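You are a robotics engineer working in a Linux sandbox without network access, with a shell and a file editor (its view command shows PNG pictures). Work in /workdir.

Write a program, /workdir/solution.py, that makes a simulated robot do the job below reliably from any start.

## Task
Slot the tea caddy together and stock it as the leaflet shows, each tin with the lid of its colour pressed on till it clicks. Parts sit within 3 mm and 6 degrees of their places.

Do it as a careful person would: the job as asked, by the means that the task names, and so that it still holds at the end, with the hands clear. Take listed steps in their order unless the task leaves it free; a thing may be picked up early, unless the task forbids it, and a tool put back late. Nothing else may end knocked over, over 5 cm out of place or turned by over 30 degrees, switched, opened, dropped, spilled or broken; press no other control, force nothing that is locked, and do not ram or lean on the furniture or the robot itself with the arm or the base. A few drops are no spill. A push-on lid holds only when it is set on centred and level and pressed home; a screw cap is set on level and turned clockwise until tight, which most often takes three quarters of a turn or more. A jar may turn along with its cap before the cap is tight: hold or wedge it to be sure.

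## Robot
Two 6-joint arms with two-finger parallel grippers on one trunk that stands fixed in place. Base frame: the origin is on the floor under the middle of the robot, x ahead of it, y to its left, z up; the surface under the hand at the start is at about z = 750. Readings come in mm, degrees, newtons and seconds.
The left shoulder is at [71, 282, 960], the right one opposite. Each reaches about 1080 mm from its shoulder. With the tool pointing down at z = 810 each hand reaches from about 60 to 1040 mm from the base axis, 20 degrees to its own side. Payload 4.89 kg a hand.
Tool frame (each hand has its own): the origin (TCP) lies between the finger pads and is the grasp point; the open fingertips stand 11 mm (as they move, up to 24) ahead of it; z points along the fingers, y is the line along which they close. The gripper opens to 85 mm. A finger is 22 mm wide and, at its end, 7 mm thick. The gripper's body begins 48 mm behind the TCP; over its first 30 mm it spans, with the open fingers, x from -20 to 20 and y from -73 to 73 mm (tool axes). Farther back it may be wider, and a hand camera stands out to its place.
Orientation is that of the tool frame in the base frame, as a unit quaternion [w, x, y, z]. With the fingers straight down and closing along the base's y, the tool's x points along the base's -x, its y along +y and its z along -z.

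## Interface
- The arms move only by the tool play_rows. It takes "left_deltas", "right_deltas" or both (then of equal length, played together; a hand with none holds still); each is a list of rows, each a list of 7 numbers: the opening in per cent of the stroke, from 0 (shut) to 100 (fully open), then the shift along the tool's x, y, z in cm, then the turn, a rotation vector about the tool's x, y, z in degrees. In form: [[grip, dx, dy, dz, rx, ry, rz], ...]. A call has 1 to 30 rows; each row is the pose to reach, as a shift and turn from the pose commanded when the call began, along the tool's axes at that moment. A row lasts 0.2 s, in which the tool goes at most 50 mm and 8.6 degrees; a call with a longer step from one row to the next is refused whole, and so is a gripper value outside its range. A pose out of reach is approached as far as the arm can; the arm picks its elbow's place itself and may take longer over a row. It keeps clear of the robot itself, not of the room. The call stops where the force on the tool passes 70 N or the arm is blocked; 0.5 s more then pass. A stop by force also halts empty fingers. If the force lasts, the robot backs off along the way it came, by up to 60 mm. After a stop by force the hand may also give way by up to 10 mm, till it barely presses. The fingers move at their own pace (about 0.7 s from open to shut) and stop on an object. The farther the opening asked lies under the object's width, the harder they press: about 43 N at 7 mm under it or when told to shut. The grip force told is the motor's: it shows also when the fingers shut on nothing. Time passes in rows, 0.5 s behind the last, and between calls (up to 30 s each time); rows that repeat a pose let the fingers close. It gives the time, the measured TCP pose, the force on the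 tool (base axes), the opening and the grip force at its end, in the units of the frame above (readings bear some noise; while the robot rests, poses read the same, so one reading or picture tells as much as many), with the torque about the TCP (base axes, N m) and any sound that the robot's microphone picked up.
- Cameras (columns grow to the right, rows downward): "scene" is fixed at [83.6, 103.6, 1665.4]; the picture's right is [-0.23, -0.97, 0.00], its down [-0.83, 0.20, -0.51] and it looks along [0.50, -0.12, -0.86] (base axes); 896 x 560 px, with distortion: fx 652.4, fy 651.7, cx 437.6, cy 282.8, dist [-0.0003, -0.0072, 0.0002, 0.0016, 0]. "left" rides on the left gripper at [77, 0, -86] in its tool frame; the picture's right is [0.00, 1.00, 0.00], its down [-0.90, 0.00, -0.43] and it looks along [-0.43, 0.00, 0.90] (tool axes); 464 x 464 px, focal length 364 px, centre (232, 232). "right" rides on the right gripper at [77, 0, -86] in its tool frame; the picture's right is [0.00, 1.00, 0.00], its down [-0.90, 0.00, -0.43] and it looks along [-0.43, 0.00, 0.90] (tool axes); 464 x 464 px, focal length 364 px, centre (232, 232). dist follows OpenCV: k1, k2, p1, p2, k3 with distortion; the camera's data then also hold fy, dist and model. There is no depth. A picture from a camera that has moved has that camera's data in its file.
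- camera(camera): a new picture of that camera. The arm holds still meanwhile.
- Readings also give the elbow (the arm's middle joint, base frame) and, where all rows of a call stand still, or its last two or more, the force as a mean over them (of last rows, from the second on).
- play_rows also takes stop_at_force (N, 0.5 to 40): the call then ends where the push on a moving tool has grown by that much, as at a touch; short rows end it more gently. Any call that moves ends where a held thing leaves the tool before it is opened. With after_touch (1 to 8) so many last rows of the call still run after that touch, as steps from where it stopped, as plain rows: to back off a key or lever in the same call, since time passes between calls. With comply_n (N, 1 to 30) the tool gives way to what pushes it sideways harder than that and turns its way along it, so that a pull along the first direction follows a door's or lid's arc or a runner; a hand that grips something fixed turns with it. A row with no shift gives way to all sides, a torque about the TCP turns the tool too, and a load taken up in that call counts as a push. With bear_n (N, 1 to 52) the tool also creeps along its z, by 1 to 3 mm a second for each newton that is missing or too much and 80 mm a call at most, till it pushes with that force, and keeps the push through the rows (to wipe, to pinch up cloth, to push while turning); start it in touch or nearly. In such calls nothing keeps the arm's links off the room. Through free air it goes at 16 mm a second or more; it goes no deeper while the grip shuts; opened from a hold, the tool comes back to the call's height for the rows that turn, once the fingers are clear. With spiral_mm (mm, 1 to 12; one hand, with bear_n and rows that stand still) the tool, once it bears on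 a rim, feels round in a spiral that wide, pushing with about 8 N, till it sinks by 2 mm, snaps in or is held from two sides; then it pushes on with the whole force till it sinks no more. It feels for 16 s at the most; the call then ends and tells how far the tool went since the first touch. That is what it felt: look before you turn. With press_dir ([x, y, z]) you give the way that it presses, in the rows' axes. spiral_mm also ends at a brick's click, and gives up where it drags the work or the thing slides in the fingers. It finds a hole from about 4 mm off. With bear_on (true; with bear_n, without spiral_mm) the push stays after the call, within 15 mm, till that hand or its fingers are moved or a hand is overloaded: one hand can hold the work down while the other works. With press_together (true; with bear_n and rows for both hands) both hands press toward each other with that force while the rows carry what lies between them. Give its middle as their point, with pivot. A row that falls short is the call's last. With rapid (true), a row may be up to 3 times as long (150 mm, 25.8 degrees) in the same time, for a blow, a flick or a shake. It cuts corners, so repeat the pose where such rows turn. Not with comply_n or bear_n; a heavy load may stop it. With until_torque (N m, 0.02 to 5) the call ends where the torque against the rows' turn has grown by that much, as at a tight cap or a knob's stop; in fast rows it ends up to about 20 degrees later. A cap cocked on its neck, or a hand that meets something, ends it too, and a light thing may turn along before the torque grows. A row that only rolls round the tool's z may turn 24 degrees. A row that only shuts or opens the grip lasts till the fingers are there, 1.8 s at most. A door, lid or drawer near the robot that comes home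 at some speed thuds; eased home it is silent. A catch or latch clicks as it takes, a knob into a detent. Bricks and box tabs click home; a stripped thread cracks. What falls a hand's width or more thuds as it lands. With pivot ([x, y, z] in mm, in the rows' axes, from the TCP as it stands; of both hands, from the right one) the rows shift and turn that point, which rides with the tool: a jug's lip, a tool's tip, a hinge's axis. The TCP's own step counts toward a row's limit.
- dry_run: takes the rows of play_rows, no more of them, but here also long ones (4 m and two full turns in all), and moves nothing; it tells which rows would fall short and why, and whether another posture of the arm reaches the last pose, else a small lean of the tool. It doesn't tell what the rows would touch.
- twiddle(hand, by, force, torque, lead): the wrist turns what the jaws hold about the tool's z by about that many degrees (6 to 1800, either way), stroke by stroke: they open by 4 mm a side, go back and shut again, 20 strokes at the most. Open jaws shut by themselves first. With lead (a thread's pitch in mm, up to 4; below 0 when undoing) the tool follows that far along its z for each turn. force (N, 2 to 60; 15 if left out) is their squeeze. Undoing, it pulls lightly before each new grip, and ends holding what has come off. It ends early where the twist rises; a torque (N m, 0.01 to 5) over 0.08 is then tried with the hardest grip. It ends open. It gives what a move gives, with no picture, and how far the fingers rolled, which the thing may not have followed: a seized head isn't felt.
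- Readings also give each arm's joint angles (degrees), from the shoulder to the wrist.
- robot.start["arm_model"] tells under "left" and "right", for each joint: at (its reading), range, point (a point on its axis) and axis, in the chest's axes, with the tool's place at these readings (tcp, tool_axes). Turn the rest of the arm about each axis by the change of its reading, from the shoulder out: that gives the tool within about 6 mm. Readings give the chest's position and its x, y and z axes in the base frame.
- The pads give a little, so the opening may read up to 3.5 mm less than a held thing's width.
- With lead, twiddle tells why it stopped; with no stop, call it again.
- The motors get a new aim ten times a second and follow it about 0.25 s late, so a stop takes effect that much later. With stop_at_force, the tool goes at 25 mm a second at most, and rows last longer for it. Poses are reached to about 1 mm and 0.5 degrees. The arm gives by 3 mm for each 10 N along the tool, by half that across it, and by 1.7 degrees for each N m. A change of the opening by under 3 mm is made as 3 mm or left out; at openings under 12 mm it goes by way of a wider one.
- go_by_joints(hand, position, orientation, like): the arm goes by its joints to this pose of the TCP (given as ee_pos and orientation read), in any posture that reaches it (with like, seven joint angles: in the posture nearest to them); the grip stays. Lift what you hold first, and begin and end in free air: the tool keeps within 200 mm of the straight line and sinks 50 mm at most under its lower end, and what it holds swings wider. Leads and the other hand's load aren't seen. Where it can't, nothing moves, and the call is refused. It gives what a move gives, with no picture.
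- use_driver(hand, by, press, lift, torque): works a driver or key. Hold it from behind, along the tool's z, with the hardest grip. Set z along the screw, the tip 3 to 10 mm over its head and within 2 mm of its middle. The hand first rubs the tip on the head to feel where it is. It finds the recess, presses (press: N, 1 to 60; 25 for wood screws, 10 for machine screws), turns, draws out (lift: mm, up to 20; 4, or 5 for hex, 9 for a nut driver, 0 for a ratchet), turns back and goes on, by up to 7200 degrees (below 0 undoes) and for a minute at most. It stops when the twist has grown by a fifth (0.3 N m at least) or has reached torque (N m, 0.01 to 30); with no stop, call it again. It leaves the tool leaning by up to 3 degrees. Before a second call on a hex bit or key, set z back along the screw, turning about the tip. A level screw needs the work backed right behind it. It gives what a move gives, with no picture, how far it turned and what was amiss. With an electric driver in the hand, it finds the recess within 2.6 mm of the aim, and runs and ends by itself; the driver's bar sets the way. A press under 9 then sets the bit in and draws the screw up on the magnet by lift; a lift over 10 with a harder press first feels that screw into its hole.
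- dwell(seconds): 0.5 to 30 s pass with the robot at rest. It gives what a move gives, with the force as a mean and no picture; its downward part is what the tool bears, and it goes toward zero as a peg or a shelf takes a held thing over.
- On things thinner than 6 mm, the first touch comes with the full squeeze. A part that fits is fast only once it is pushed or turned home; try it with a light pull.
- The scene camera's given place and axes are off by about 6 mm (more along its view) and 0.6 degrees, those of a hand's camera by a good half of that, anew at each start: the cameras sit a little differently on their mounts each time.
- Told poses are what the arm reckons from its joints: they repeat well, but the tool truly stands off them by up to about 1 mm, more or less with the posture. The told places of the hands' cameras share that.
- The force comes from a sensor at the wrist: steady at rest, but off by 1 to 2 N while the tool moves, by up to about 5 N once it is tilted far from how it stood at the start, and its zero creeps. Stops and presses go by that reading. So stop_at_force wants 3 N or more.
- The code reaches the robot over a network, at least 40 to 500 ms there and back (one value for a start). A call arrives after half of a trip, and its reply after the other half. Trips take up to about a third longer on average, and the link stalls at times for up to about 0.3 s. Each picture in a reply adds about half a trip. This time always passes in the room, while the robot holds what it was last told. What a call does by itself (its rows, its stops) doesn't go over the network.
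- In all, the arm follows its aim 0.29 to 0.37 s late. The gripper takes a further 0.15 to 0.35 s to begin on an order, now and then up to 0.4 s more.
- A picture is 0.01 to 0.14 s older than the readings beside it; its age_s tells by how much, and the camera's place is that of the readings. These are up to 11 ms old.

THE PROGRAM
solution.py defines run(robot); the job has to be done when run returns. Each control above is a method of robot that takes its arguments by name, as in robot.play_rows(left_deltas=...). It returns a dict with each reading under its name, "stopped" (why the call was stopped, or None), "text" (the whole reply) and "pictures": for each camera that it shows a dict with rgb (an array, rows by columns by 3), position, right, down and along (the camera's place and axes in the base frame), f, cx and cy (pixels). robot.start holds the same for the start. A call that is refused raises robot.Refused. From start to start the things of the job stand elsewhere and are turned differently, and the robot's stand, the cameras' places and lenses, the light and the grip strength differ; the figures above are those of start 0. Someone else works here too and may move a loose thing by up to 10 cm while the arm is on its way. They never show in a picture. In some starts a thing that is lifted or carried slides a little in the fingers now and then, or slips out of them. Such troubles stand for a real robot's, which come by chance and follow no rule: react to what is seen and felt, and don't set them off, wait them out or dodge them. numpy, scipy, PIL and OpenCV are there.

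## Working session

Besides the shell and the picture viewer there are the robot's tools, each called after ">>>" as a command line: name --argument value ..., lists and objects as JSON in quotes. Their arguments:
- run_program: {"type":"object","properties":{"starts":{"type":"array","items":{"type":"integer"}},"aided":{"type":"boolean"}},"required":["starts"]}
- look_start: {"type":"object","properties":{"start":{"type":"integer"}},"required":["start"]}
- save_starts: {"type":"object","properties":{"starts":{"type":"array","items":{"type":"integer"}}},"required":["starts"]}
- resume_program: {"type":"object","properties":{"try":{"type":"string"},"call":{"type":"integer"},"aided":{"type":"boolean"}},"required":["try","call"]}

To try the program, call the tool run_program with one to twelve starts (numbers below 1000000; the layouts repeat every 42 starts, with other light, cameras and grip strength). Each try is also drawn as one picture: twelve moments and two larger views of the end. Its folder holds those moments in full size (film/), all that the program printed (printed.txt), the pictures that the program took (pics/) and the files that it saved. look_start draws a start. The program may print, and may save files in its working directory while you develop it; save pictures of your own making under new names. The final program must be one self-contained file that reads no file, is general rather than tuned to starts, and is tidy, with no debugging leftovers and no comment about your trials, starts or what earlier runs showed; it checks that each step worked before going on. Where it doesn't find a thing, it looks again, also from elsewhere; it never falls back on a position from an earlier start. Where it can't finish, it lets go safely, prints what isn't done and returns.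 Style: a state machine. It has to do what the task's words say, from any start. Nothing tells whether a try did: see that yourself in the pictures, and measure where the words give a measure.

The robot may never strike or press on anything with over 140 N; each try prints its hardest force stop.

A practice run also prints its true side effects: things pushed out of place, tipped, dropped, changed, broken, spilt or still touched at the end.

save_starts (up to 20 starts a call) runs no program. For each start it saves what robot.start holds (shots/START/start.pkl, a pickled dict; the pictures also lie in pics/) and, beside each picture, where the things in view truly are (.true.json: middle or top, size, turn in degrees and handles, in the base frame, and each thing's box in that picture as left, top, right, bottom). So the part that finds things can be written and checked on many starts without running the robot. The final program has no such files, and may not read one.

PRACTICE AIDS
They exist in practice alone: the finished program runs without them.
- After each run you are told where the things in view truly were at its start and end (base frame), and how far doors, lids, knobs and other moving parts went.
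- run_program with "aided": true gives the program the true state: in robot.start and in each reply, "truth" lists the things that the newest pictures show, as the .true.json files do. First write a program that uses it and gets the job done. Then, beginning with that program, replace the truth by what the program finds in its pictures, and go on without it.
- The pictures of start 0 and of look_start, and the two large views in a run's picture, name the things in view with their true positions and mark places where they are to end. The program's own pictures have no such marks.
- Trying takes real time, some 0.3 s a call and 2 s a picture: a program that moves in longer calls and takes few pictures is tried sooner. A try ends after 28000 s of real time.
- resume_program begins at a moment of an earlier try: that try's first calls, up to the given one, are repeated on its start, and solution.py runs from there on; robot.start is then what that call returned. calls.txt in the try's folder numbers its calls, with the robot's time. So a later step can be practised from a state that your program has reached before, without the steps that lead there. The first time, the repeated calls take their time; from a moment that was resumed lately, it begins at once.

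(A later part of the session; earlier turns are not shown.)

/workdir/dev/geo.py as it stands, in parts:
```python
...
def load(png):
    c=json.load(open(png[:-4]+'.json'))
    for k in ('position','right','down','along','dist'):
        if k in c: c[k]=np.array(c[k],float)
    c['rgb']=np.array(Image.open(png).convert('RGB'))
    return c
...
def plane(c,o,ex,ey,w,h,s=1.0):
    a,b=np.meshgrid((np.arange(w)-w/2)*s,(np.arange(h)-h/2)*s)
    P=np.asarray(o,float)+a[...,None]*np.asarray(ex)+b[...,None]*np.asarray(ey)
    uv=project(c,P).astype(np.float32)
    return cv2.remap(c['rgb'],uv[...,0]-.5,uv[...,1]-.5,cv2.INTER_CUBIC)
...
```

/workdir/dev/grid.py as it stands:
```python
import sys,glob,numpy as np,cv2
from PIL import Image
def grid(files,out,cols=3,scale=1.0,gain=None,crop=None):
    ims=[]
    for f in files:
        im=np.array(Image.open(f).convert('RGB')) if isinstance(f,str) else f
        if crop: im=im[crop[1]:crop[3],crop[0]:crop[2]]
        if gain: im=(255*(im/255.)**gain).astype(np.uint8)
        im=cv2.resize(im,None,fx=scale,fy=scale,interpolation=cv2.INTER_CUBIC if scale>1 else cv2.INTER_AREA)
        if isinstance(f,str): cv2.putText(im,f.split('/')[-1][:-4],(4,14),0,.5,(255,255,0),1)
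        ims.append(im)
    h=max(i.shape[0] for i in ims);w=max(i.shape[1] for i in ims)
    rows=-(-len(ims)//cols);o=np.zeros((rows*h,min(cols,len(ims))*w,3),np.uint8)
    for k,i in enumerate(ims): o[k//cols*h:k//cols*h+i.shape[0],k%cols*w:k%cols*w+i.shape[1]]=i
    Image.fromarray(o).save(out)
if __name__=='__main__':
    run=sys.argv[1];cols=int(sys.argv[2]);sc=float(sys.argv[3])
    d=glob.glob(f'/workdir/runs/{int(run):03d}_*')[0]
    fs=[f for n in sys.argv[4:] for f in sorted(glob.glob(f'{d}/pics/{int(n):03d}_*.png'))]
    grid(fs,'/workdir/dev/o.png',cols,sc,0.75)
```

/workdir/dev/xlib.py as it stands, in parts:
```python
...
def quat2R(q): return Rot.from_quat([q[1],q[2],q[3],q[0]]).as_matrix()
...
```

View /workdir/dev/o.png

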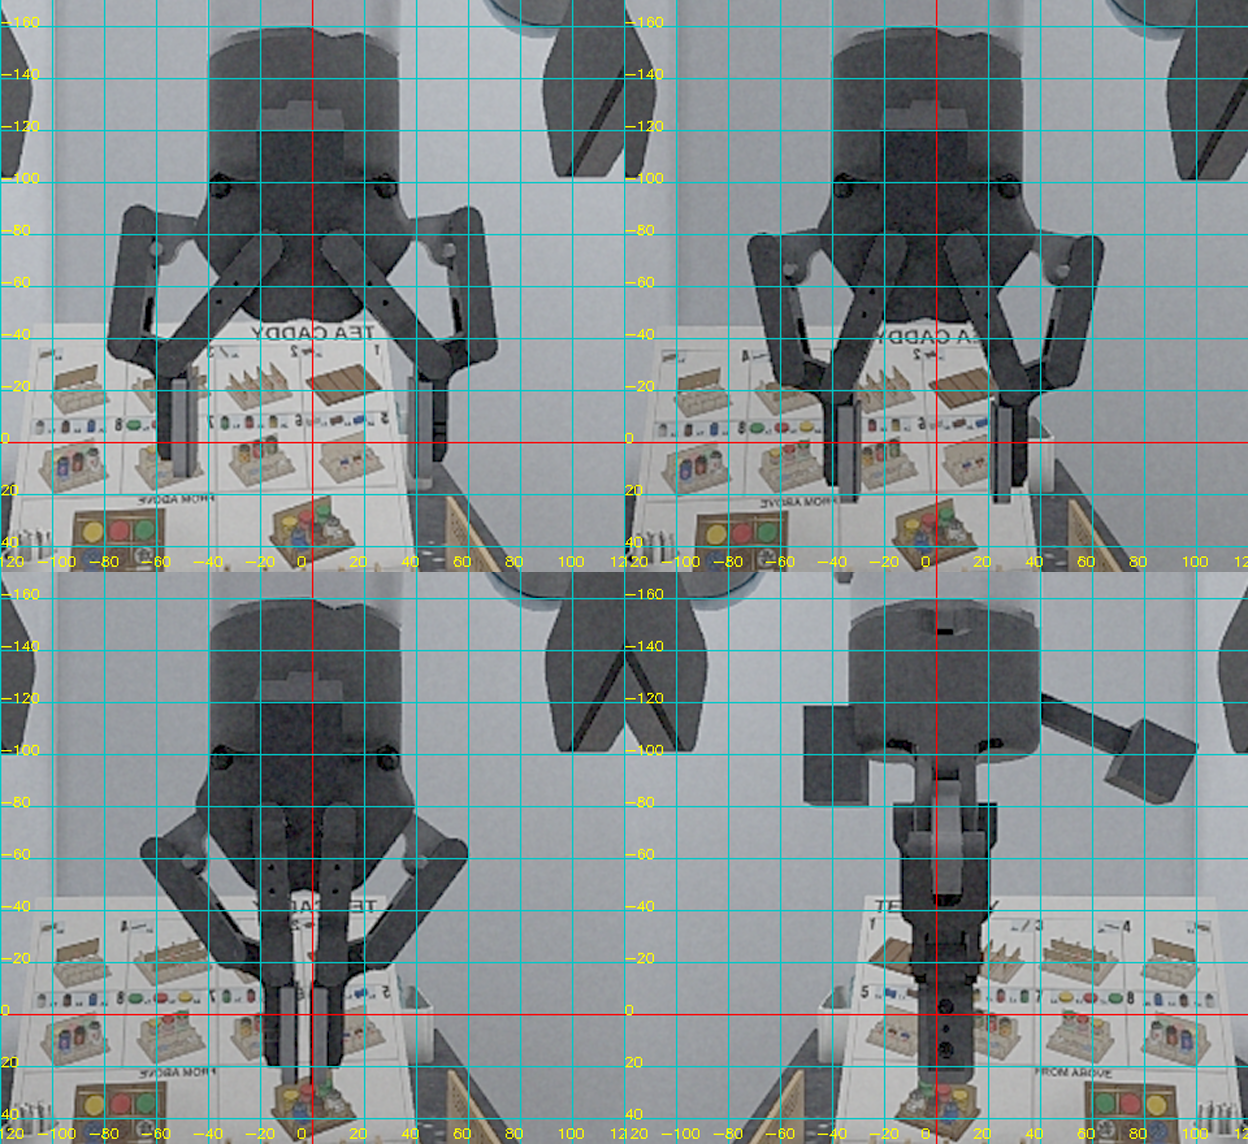

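```bash
cd /workdir
mkdir -p src; cat > src/a_head.py <<'E'
"""Assembles and stocks the tea caddy. Lengths are in mm, angles in degrees, forces in N."""
import itertools

import cv2
import numpy as np
from scipy import ndimage
from scipy.spatial.transform import Rotation

X, Y, Z = np.eye(3)
HANDS = ("left", "right")


# ---------------------------------------------------------------- poses

def unit(v):
    v = np.asarray(v, float)
    return v / np.maximum(np.linalg.norm(v, axis=-1, keepdims=True), 1e-12)


def turn(vector):
    return Rotation.from_rotvec(np.asarray(vector, float), degrees=True).as_matrix()


def turn_of(matrix):
    return Rotation.from_matrix(matrix[:3, :3]).as_rotvec(degrees=True)


def pose(position=(0, 0, 0), axes=None):
    T = np.eye(4)
    T[:3, 3] = position
    if axes is not None:
        T[:3, :3] = axes
    return T


def flat(position, yaw=0.0):
    return pose(position, turn(Z * yaw))


def inv(T):
    return pose(-T[:3, :3].T @ T[:3, 3], T[:3, :3].T)


def apply(T, points):
    return np.asarray(points, float) @ T[:3, :3].T + T[:3, 3]


def shifted(T, by):
    return pose(T[:3, 3] + by, T[:3, :3])


def nudged(T, step):
    """T shifted and turned along its own axes by the six numbers of step."""
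    return T @ pose(step[:3], turn(step[3:6]))


def between(A, B, share):
    return pose(A[:3, 3] + share * (B[:3, 3] - A[:3, 3]), A[:3, :3] @ turn(share * turn_of(inv(A) @ B)))


def apart(A, B):
    """The distance and the angle between two poses."""
    return np.linalg.norm(A[:3, 3] - B[:3, 3]), np.linalg.norm(turn_of(inv(A) @ B))


def heading(v):
    return np.degrees(np.arctan2(v[1], v[0]))


def wrap(angle, period=360.0):
    return (angle + period / 2) % period - period / 2


def angle_between(a, b):
    return np.degrees(np.arccos(np.clip(unit(a) @ unit(b), -1, 1)))


def hand_down(yaw, lean=0.0):
    """Tool axes with the fingers down and the camera facing yaw; lean tips the fingers that way."""
    return turn(Z * yaw) @ turn(Y * (180 - lean))

E
cd dev; cat > t_cal.py <<'E'
import sys,glob;sys.path.insert(0,'../src')
from a_head import *
from geo import load
from scipy.optimize import least_squares
fs=sorted(glob.glob('../runs/006_start0/pics/*left.png'))[1:]
cams=[load(f) for f in fs]
for c in cams:
    c['T']=pose(c['position'],np.stack([c['right'],c['down'],c['along']],1));c['T'][:3,:3]=Rotation.from_matrix(c['T'][:3,:3]).as_matrix()
    c['im']=cv2.GaussianBlur(c['rgb'].astype(np.float32),(0,0),.6)
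def proj(c,k,P,fk=0):
    q=apply(inv(nudged(c['T'],k)),P);return 231.5+(364.5+fk)*q[:,:2]/q[:,2:]
def model(g):
    pitch,gw,gl,L,W=g;E=[]
    def rect(x,a,b,n,m,t):
        for s in(-1,1):
            for y in np.linspace(-b,b,n+2)[1:-1]:E.append([x+s*a,y,0,0,1,0,t])
            for xx in np.linspace(-a,a,m+2)[1:-1]:E.append([x+xx,s*b,0,1,0,0,t+1])
    rect(0,L/2,W/2,30,40,0)
    for i in range(4):rect((i-1.5)*pitch,gw/2,gl/2,20,2,2)
    return np.array(E)
g0=np.array([69,8.5,163.5,246,180.])
x=np.r_[np.zeros(12),g0,0]
B0=flat([447,103,770],-50)
def match(c,x,reach):
    E=model(x[12:17]);B=nudged(B0,x[6:12]);P=apply(B,E[:,:3]);uv=proj(c,x[:6],P,x[17]);t=unit(proj(c,x[:6],P+E[:,3:6]@B[:3,:3].T,x[17])-uv);n=np.c_[-t[:,1],t[:,0]]
    s=np.arange(-reach-1,reach+1.01,.25);q=(uv[:,None]+n[:,None]*s[None,:,None]).astype(np.float32)
    pr=sum(cv2.remap(c['im'],q[...,0]+np.float32(t[:,:1]*a),q[...,1]+np.float32(t[:,1:]*a),cv2.INTER_CUBIC) for a in(-1,0,1))/3
    gr=np.linalg.norm(pr[:,4:]-pr[:,:-4],axis=2);ss=s[2:-2];i=gr[:,1:-1].argmax(1)+1;r=np.arange(len(i))
    a,b,d=gr[r,i-1],gr[r,i],gr[r,i+1];off=ss[i]+.25*np.clip(.5*(a-d)/(a-2*b+d-1e-6),-1,1)
    ok=(b>6)&(b>=a)&(b>=d)&(uv>6).all(1)&(uv<457).all(1)&~((uv[:,1]>285)&(abs(uv[:,0]-232)>120))
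    return np.where(ok)[0],(uv+n*off[:,None])[ok],n[ok]
use=cams[:8]
for reach in (10,6,3,2,1.5,1.5):
    M=[match(c,x,reach) for c in use]
    def res(x):
        E=model(x[12:17]);P=apply(nudged(B0,x[6:12]),E[:,:3])
        return [((proj(c,x[:6],P[i],x[17])-uv)*n).sum(1) for c,(i,uv,n) in zip(use,M)]
    x=least_squares(lambda x:np.r_[np.concatenate(res(x)),(x[12:17]-g0)*np.array([.1,.1,.1,.1,.1])*(100 if reach>2 else 1),x[17]*100],x,loss='cauchy',f_scale=reach/4).x
print(np.round(x,2));print([round(np.median(abs(r)),2) for r in res(x)])
np.save('cal6.npy',x)
for c in cams[:11]:
    y=x.copy()
    for reach in(3,2,1.5):
        i,uv,n=match(c,y,reach)
        E=model(x[12:17])
        o=least_squares(lambda b:((proj(c,x[:6],apply(nudged(B0,np.r_[b[:3],x[9:11],b[3]]),E[i,:3]))-uv)*n).sum(1),y[[6,7,8,11]],loss='cauchy',f_scale=.4);y[[6,7,8,11]]=o.x
    print(np.round((y-x)[[6,7,8,11]],2),round(np.median(abs(o.fun)),2))
E
python3 t_cal.py
```

```text
[-7.6000e-01 -1.4200e+00  1.4900e+00 -1.5000e-01 -3.0000e-02  1.0000e-02
 -4.9000e-01 -1.0600e+00 -7.3000e-01  2.0000e-02 -1.0000e-01 -4.9000e-01
  6.7970e+01  5.8600e+00  1.6120e+02  2.4632e+02  1.8043e+02  0.0000e+00]
[np.float64(0.14), np.float64(0.17), np.float64(0.21), np.float64(0.15), np.float64(0.14), np.float64(0.16), np.float64(0.15), np.float64(0.15)]
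[-0.09  0.08  0.18 -0.  ] 0.11
[-0.    0.09 -0.14  0.01] 0.15
[ 0.12 -0.08  0.05 -0.03] 0.13
[0.08 0.04 0.14 0.02] 0.13
[-0.05  0.05 -0.08 -0.02] 0.15
[ 0.04 -0.12 -0.21  0.  ] 0.12
[ 0.12 -0.04  0.09  0.01] 0.12
[-0.06 -0.01  0.02  0.01] 0.15
[ 0.08  0.56 -0.42  0.01] 0.22
[-0.01  0.38 -0.52 -0.09] 0.24
[ 0.18  0.29 -0.67 -0.05] 0.18
```

```bash
cd /workdir/dev; cat > meas.py <<'E'
import sys;sys.path.insert(0,'../src')
from a_head import *
from geo import *;from grid import grid
def cal(c,k):
    T=nudged(pose(c['position'],np.stack([c['right'],c['down'],c['along']],1)),k)
    c=dict(c);c['position']=T[:3,3];c['right'],c['down'],c['along']=T[:3,:3].T;return c
def ruled(c,o,ex,ey,w,h,s,step=5,gam=.6):
    im=plane(c,o,ex,ey,w,h,s);im=(255*(im/255)**gam).astype(np.uint8)
    for k in range(-200,201,step):
        x=int(round(w/2+k/s));y=int(round(h/2+k/s))
        cv2.line(im,(x,h-12),(x,h),(255,255,0),1);cv2.putText(im,str(k),(x-8,h-14),0,.3,(255,255,0))
        cv2.line(im,(0,y),(8,y),(255,255,0),1);cv2.putText(im,str(k),(10,y+3),0,.3,(255,255,0))
        for j in range(-200,201,step): cv2.circle(im,(x,int(round(h/2+j/s))),0,(0,255,255),1)
    return im
U=np.array([.7071,-.7071,0]);V=np.array([.7071,.7071,0])
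E
python3 - <<'E'
from meas import *
x=np.load('cal6.npy');k=x[:6];B=nudged(flat([447,103,770],-50),x[6:12])
ims=[]
c=cal(load('../runs/006_start0/pics/028_left.png'),k)
ims.append(ruled(c,apply(B,[102,-75,0]),B[:3,0],-B[:3,1],400,400,.08))
c=cal(load('../runs/006_start0/pics/024_left.png'),k)
ims.append(ruled(c,apply(B,[102,-75,0]),B[:3,0],-B[:3,1],400,400,.08))
c=cal(load('../runs/006_start0/pics/032_left.png'),k)
o=np.array([668,238,785.])-2.5*U
ims.append(ruled(c,o+Z*10,-V,-Z,400,400,.12))
ims.append(ruled(c,o+Z*10+V*65,-V,-Z,400,400,.12))
c=cal(load('../runs/004_start0/pics/022_left.png'),k)
o=np.array([571,334,758.])-2.5*U
ims.append(ruled(c,o+Z*15+V*100,-V,-Z,400,400,.12))
ims.append(ruled(c,o+Z*15+V*40,-V,-Z,400,400,.12))
grid(ims,'o.png',3,1)
E
```

```text
(no output)
```

View /workdir/dev/o.png

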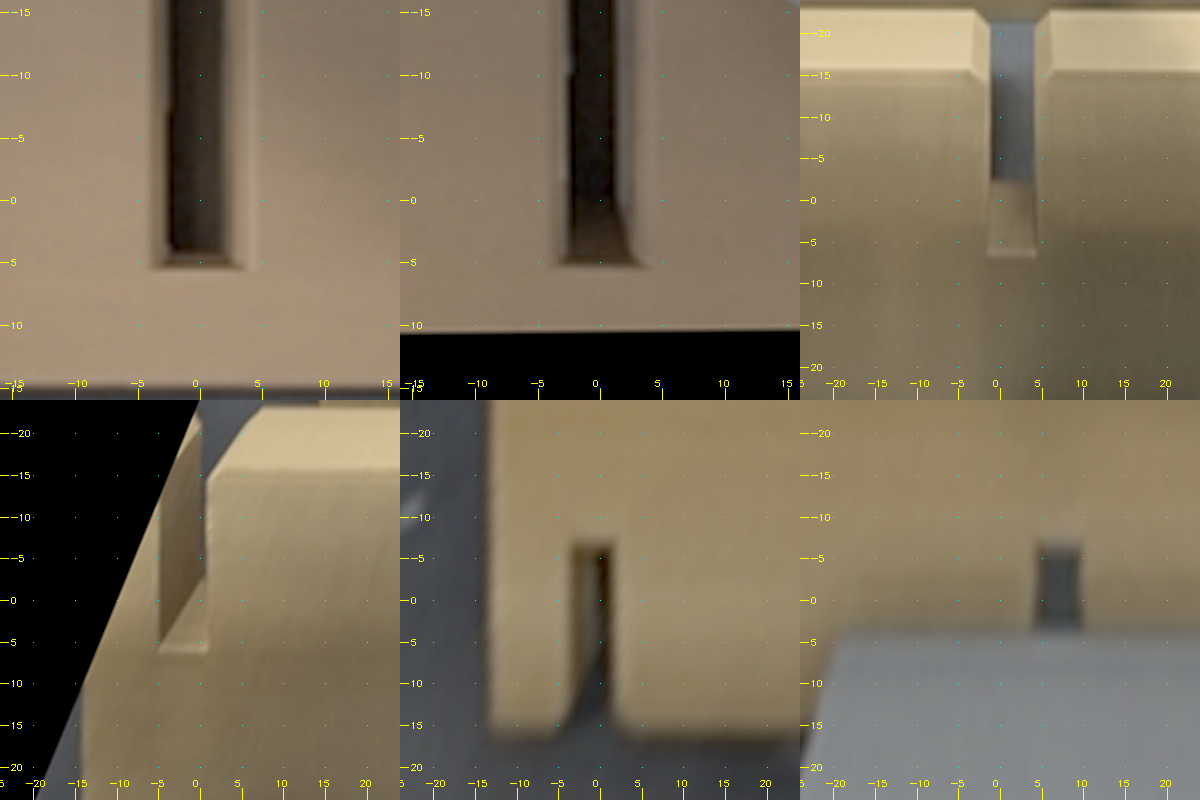

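```bash
cd /workdir
python3 - <<'E'
import sys;sys.path.insert(0,'dev');sys.path.insert(0,'src')
from meas import *
x=np.load('dev/cal6.npy');B=nudged(flat([447,103,770],-50),x[6:12]);print(B[:3,3])
E
cat > dev/e4.py <<'E'
class C:
    def __init__(s,robot,h):
        s.r=robot;s.h=h;s.last=robot.start;s.cmd=s.T();s.g=100
    def T(s): return pose(s.last[s.h+'_ee_pos'],quat2R(s.last[s.h+'_orientation']))
    def play(s,Ts,g=None,**k):
        if g is not None:s.g=min(100,g/.85)
        rows=[]
        for T in Ts:
            D=inv(s.cmd)@T;rows.append([s.g,*(D[:3,3]/10),*turn_of(D)])
        s.last=s.r.play_rows(**{s.h+'_deltas':rows},**k)
        s.cmd=Ts[-1]
        if s.last['stopped']: print('  STOP',s.last['stopped']);s.cmd=s.T()
        if k: print('  ',[l for l in s.last['text'].split('\n') if not l.startswith(('left_','right_','chest','clock','left joints'))])
    def go(s,T,g=None,step=40,hold=0,tag='',**k):
        d,a=apart(s.cmd,T);n=max(1,int(np.ceil(max(d/step,a/8))))
        s.play([between(s.cmd,T,i/n) for i in range(1,n+1)]+[T]*hold,g,**k);s.show(T,tag)
    def show(s,T,tag):
        D=inv(T)@s.T();print(tag,'e',np.round(D[:3,3],1),np.round(turn_of(D),2),'z',s.last[s.h+'_ee_pos'][2],'F',s.last[s.h+'_force'],'M',s.last[s.h+'_moment'][:2],'o',s.last[s.h+'_opening'],s.last[s.h+'_gripper_force'],'t',s.last['clock'])
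    def pic(s): s.r.camera(camera=s.h)
def run(robot):
    a=C(robot,'left');B=flat([445.9,102.7,770],-50.49)
    w=np.array([716.2,189.3,812]);R=hand_down(45)
    a.go(pose(w+[0,0,100],R),16,tag='above')
    a.go(pose(w+[0,0,100],R),hold=4,tag='wait')
    a.go(pose(w+[0,0,40],R),tag='down');a.pic()
    a.go(pose(w+[0,0,2],R),step=10,tag='down')
    a.go(a.cmd,0,tag='grip')
    a.go(pose(w+[0,0,100],R),step=20,tag='up');a.pic()
    R=hand_down(39.51);g=apply(B,[102,0,0])
    a.go(pose(g+[0,0,90],R),tag='over')
    a.go(pose(g+[0,0,60],R),step=10,tag='over');a.pic()
    T=a.cmd
    for i in range(3):
        a.go(a.cmd@inv(a.T())@T,tag='trim');a.show(T,'   real')
    a.go(shifted(a.cmd,-Z*20),step=2,stop_at_force=5,tag='touch');a.pic()
    a.play([a.cmd]*10,bear_n=10,spiral_mm=2);a.show(T,'spiral');a.pic()
    a.cmd=a.T()
    a.play([a.cmd]*10,bear_n=25);a.show(T,'bear');a.pic()
    a.go(a.cmd,16,tag='open')
    a.go(shifted(a.cmd,Z*80),tag='up');a.pic()
    print(robot.dry_run(left_deltas=[[50,0,0,-10,0,0,0],[50,-60,0,-10,0,0,0]]))
E
cat src/a_head.py dev/xlib.py dev/e4.py > solution.py
```

```text
[445.86984083 102.69571079 769.26953582]
```

>>> run_program --starts '[0]'

```text
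start 0: the program ran to its end; ended at 33 s after 24 calls; force stops 0; side effects: none; picture: runs/007_start0/film.png
truly, at the start (base frame, mm): caddy base middle [447.0, 103.0, 760.0], turned -50.0 degrees; short wall middle [643.0, 262.0, 785.0], turned 45.0 degrees; short wall middle [668.0, 238.0, 785.0], turned 45.0 degrees; short wall middle [692.0, 214.0, 785.0], turned 45.0 degrees; short wall middle [716.0, 189.0, 785.0], turned 45.0 degrees; long wall middle [619.0, 286.0, 780.0], turned 45.0 degrees; long wall middle [595.0, 310.0, 780.0], turned 45.0 degrees; tall wall middle [571.0, 334.0, 810.0], turned 45.0 degrees; green tea tin middle [714.0, -70.0, 793.0], turned -44.0 degrees; red tea tin middle [828.0, -173.0, 790.0], turned -58.0 degrees; yellow tea tin middle [653.0, -11.0, 793.0], turned -44.0 degrees; white pot middle [901.0, 123.0, 794.0], turned 40.0 degrees; white name clip middle [572.0, -199.0, 755.0], turned -84.0 degrees; brown pot middle [725.0, -303.0, 794.0], turned -48.0 degrees; brown name clip middle [870.0, -28.0, 764.0], turned 27.0 degrees; blue pot middle [649.0, -141.0, 800.0], turned 117.0 degrees
truly, at the end (base frame, mm): caddy base middle [447.0, 103.0, 760.0], turned -50.0 degrees; short wall middle [643.0, 262.0, 785.0], turned 45.0 degrees; short wall middle [668.0, 238.0, 785.0], turned 45.0 degrees; short wall middle [692.0, 214.0, 785.0], turned 45.0 degrees; short wall middle [513.0, 25.0, 787.0], turned 40.0 degrees; long wall middle [619.0, 286.0, 780.0], turned 45.0 degrees; long wall middle [595.0, 310.0, 780.0], turned 45.0 degrees; tall wall middle [571.0, 334.0, 810.0], turned 45.0 degrees; green tea tin middle [714.0, -70.0, 793.0], turned -44.0 degrees; red tea tin middle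 [828.0, -173.0, 790.0], turned -58.0 degrees; yellow tea tin middle [653.0, -11.0, 793.0], turned -44.0 degrees; white pot middle [901.0, 123.0, 794.0], turned 40.0 degrees; white name clip middle [572.0, -199.0, 755.0], turned -84.0 degrees; brown pot middle [725.0, -303.0, 794.0], turned -48.0 degrees; brown name clip middle [870.0, -28.0, 764.0], turned 27.0 degrees; blue pot middle [649.0, -141.0, 800.0], turned 117.0 degrees
 12.6
over e [-0.3  0.   0.3] [-0.11 -0.04 -0.01] z 829.7 F [-0.9, -0.4, -0.1] M [0.07, -0.12] o 4.8 40.7 t 14.0
trim e [-0.5  0.1  0.4] [-0.22 -0.08 -0.01] z 829.9 F [-0.6, -0.4, 0.0] M [0.06, -0.08] o 4.8 39.8 t 15.2
   real e [-0.2  0.1  0.1] [-0.11 -0.04 -0.01] z 829.9 F [-0.6, -0.4, 0.0] M [0.06, -0.08] o 4.8 39.8 t 15.2
trim e [ 0.2 -0.8  0.6] [-0.32 -0.12 -0.02] z 829.8 F [-0.1, 0.0, -0.3] M [0.01, 0.0] o 4.8 40.4 t 16.2
   real e [ 0.7 -0.9  0.2] [-0.11 -0.04 -0.01] z 829.8 F [-0.1, 0.0, -0.3] M [0.01, 0.0] o 4.8 40.4 t 16.2
trim e [-0.3 -0.8 -0.2] [-0.43 -0.15 -0.02] z 830.8 F [-0.1, 0.0, -0.4] M [0.01, -0.01] o 4.8 40.4 t 17.2
   real e [-0.5 -0.  -0.8] [-0.11 -0.04 -0.01] z 830.8 F [-0.1, 0.0, -0.4] M [0.01, -0.01] o 4.8 40.4 t 17.2
  STOP stopped in row 6 (left hand): the force on the tool changed by as much as was asked; the commanded pose now lies on the row's line, as far along as the tool got
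   ["stopped in row 6 (left hand): the force on the tool changed by as much as was asked; the commanded pose now lies on the row's line, as far along as the tool got"]
touch e [ -0.1  -0.5 -13.5] [0.06 0.51 0.08] z 824.1 F [-0.3, -0.4, -0.5] M [-0.02, -0.1] o 4.8 40.7 t 19.0
  STOP stopped in row 10 (left hand): it sank and bears again, or is held from two sides; the commanded pose is now the measured one
   ['the left tool went since the first touch: [0.5, 0.7, -7.0]', 'stopped in row 10 (left hand): it sank and bears again, or is held from two sides; the commanded pose is now the measured one']
spiral e [-1.6  0.2 14.1] [ 0.55 -1.87 -0.26] z 815.9 F [-0.6, 0.4, 1.0] M [0.01, -0.12] o 4.8 41.0 t 26.3
   []
bear e [-1.7 -0.3 14.3] [ 0.73 -1.69 -0.11] z 815.7 F [-6.0, 0.8, 24.1] M [0.11, 0.1] o 4.8 40.6 t 29.3
open e [-0.1 -0.3  0.1] [0.07 0.15 0.14] z 815.8 F [-1.0, 0.4, 0.2] M [-0.05, -0.12] o 16.1 0.2 t 31.8
up e [-0.7  0.1 10.6] [0.11 0.04 0.11] z 885.3 F [-0.8, -0.5, -0.3] M [0.08, -0.13] o 16.1 0.0 t 32.9
{'stopped': None, 'text': 'left hand would fall short: row 2 (row 2: joint 3 at its end (1 is at the shoulder); short by 31.0 mm and 0.0 degrees; no clear posture reaches the last pose from here; it does with the tool turned by [-23.0, -19.0, -1.0] degrees about the base axes)', 'left hand would fall short': 'row 2 (row 2: joint 3 at its end (1 is at the shoulder); short by 31.0 mm and 0.0 degrees; no clear posture reaches the last pose from here; it does with the tool turned by [-23.0, -19.0, -1.0] degrees about the base axes)', 'pictures': {}}
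```

```bash
cd /workdir; head -9 runs/007_start0/printed.txt; python3 dev/grid.py 7 3 1.0 $(ls runs/007_start0/pics | grep left.png | cut -c1-3 | sed -n '2p;3p;4p;5p;7p;8p')
```

```text
above e [ 0.  -0.1  0.9] [-0.11 -0.04 -0.18] z 911.1 F [-0.4, 0.1, 0.0] M [0.01, -0.05] o 16.1 0.2 t 2.3
wait e [0.  0.1 0.4] [-0.    0.   -0.18] z 911.6 F [-0.7, -0.7, -0.2] M [0.11, -0.1] o 16.1 0.1 t 4.1
down e [-0.2  0.2  0.4] [-0.15  0.06 -0.18] z 851.6 F [-1.0, -0.1, 0.7] M [0.02, -0.14] o 16.1 0.0 t 5.2
down e [-0.1  0.1  0. ] [-0.11 -0.04 -0.18] z 814.0 F [-0.7, 0.2, 0.3] M [-0.03, -0.1] o 16.1 0.2 t 7.0
grip e [-0.1  0.1  0.1] [-0.11 -0.04 -0.18] z 813.9 F [-1.0, 0.2, 0.1] M [-0.01, -0.12] o 4.8 40.4 t 8.5
up e [0.  0.4 0.3] [-0.11 -0.04 -0.18] z 911.7 F [0.1, -0.4, -0.3] M [0.06, 0.01] o 4.8 40.6 t 10.3
over e [0.2 0.5 0.5] [-0.11 -0.04 -0.01] z 859.5 F [-0.3, -0.2, -0.2] M [0.03, -0.04] o 4.8 40.3 t 12.6
over e [-0.3  0.   0.3] [-0.11 -0.04 -0.01] z 829.7 F [-0.9, -0.4, -0.1] M [0.07, -0.12] o 4.8 40.7 t 14.0
trim e [-0.5  0.1  0.4] [-0.22 -0.08 -0.01] z 829.9 F [-0.6, -0.4, 0.0] M [0.06, -0.08] o 4.8 39.8 t 15.2
```

View /workdir/dev/o.png

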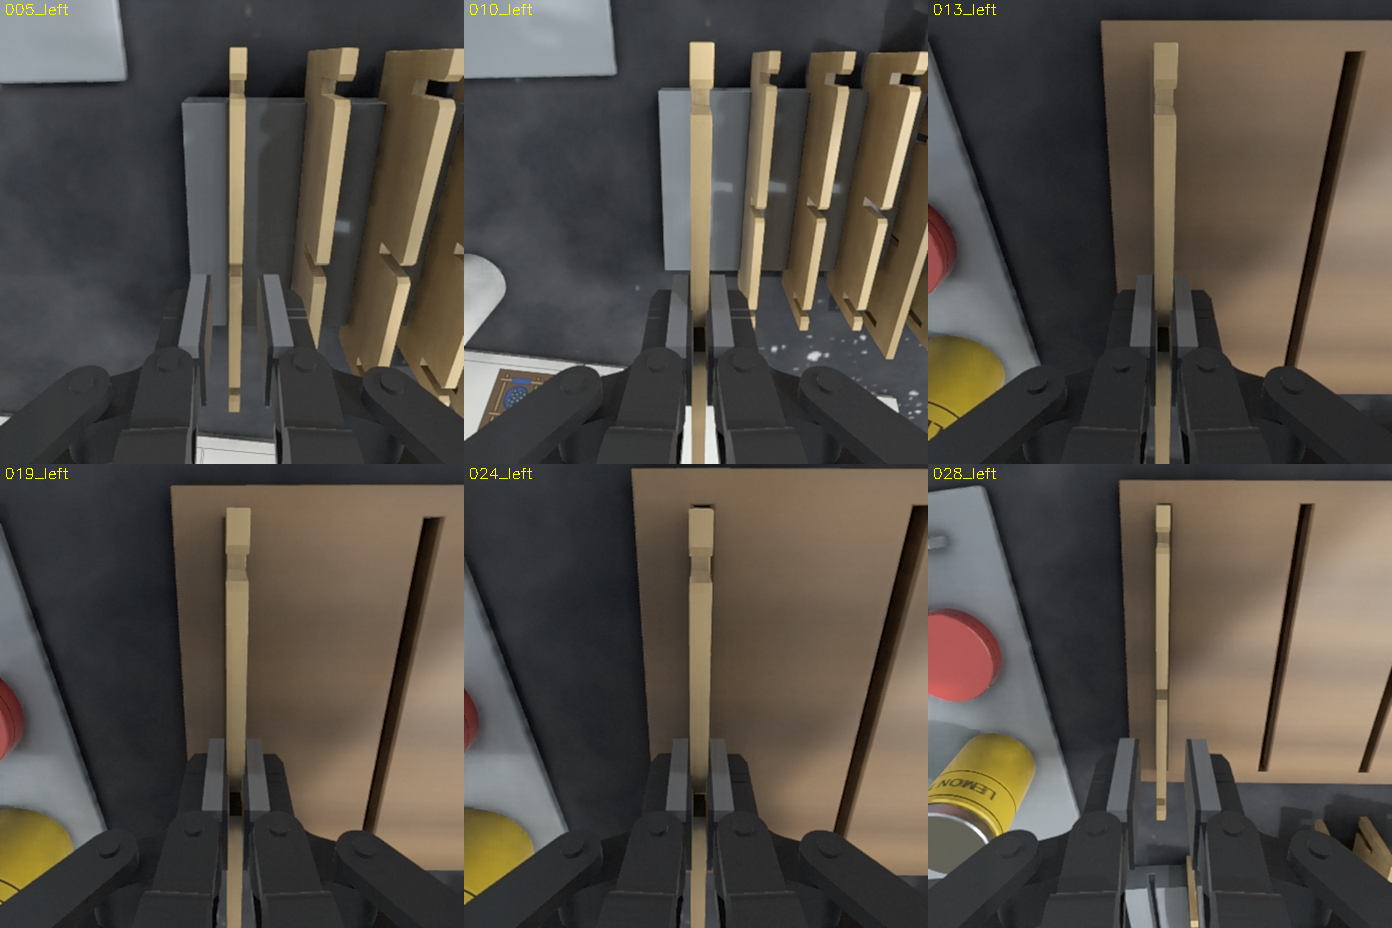

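```bash
cd /workdir; for f in runs/007_start0/pics/0{13,19,24,26,28}_left.json; do [ -f $f ] && cut -c1-60 $f; done; ls runs/007_start0/pics | tr '\n' ' '; tail -12 runs/007_start0/calls.txt
```

```text
{"position": [450.5, -25.7, 915.3], "right": [-0.6362, 0.771
{"position": [450.4, -24.3, 910.5], "right": [-0.6352, 0.772
{"position": [449.4, -25.8, 898.7], "right": [-0.6387, 0.769
{"position": [449.6, -24.7, 968.7], "right": [-0.6388, 0.769
000_left.json 000_left.png 000_right.json 000_right.png 000_scene.json 000_scene.png 005_left.json 005_left.png 010_left.json 010_left.png 013_left.json 013_left.png 019_left.json 019_left.png 022_left.json 022_left.png 024_left.json 024_left.png 028_left.json 028_left.png 13 16.2 s play_rows
14 17.2 s play_rows
15 19.0 s play_rows
16 19.1 s camera
17 26.3 s play_rows
18 26.4 s camera
19 29.3 s play_rows
20 29.5 s camera
21 31.8 s play_rows
22 32.9 s play_rows
23 33.0 s camera
24 33.2 s dry_run
```

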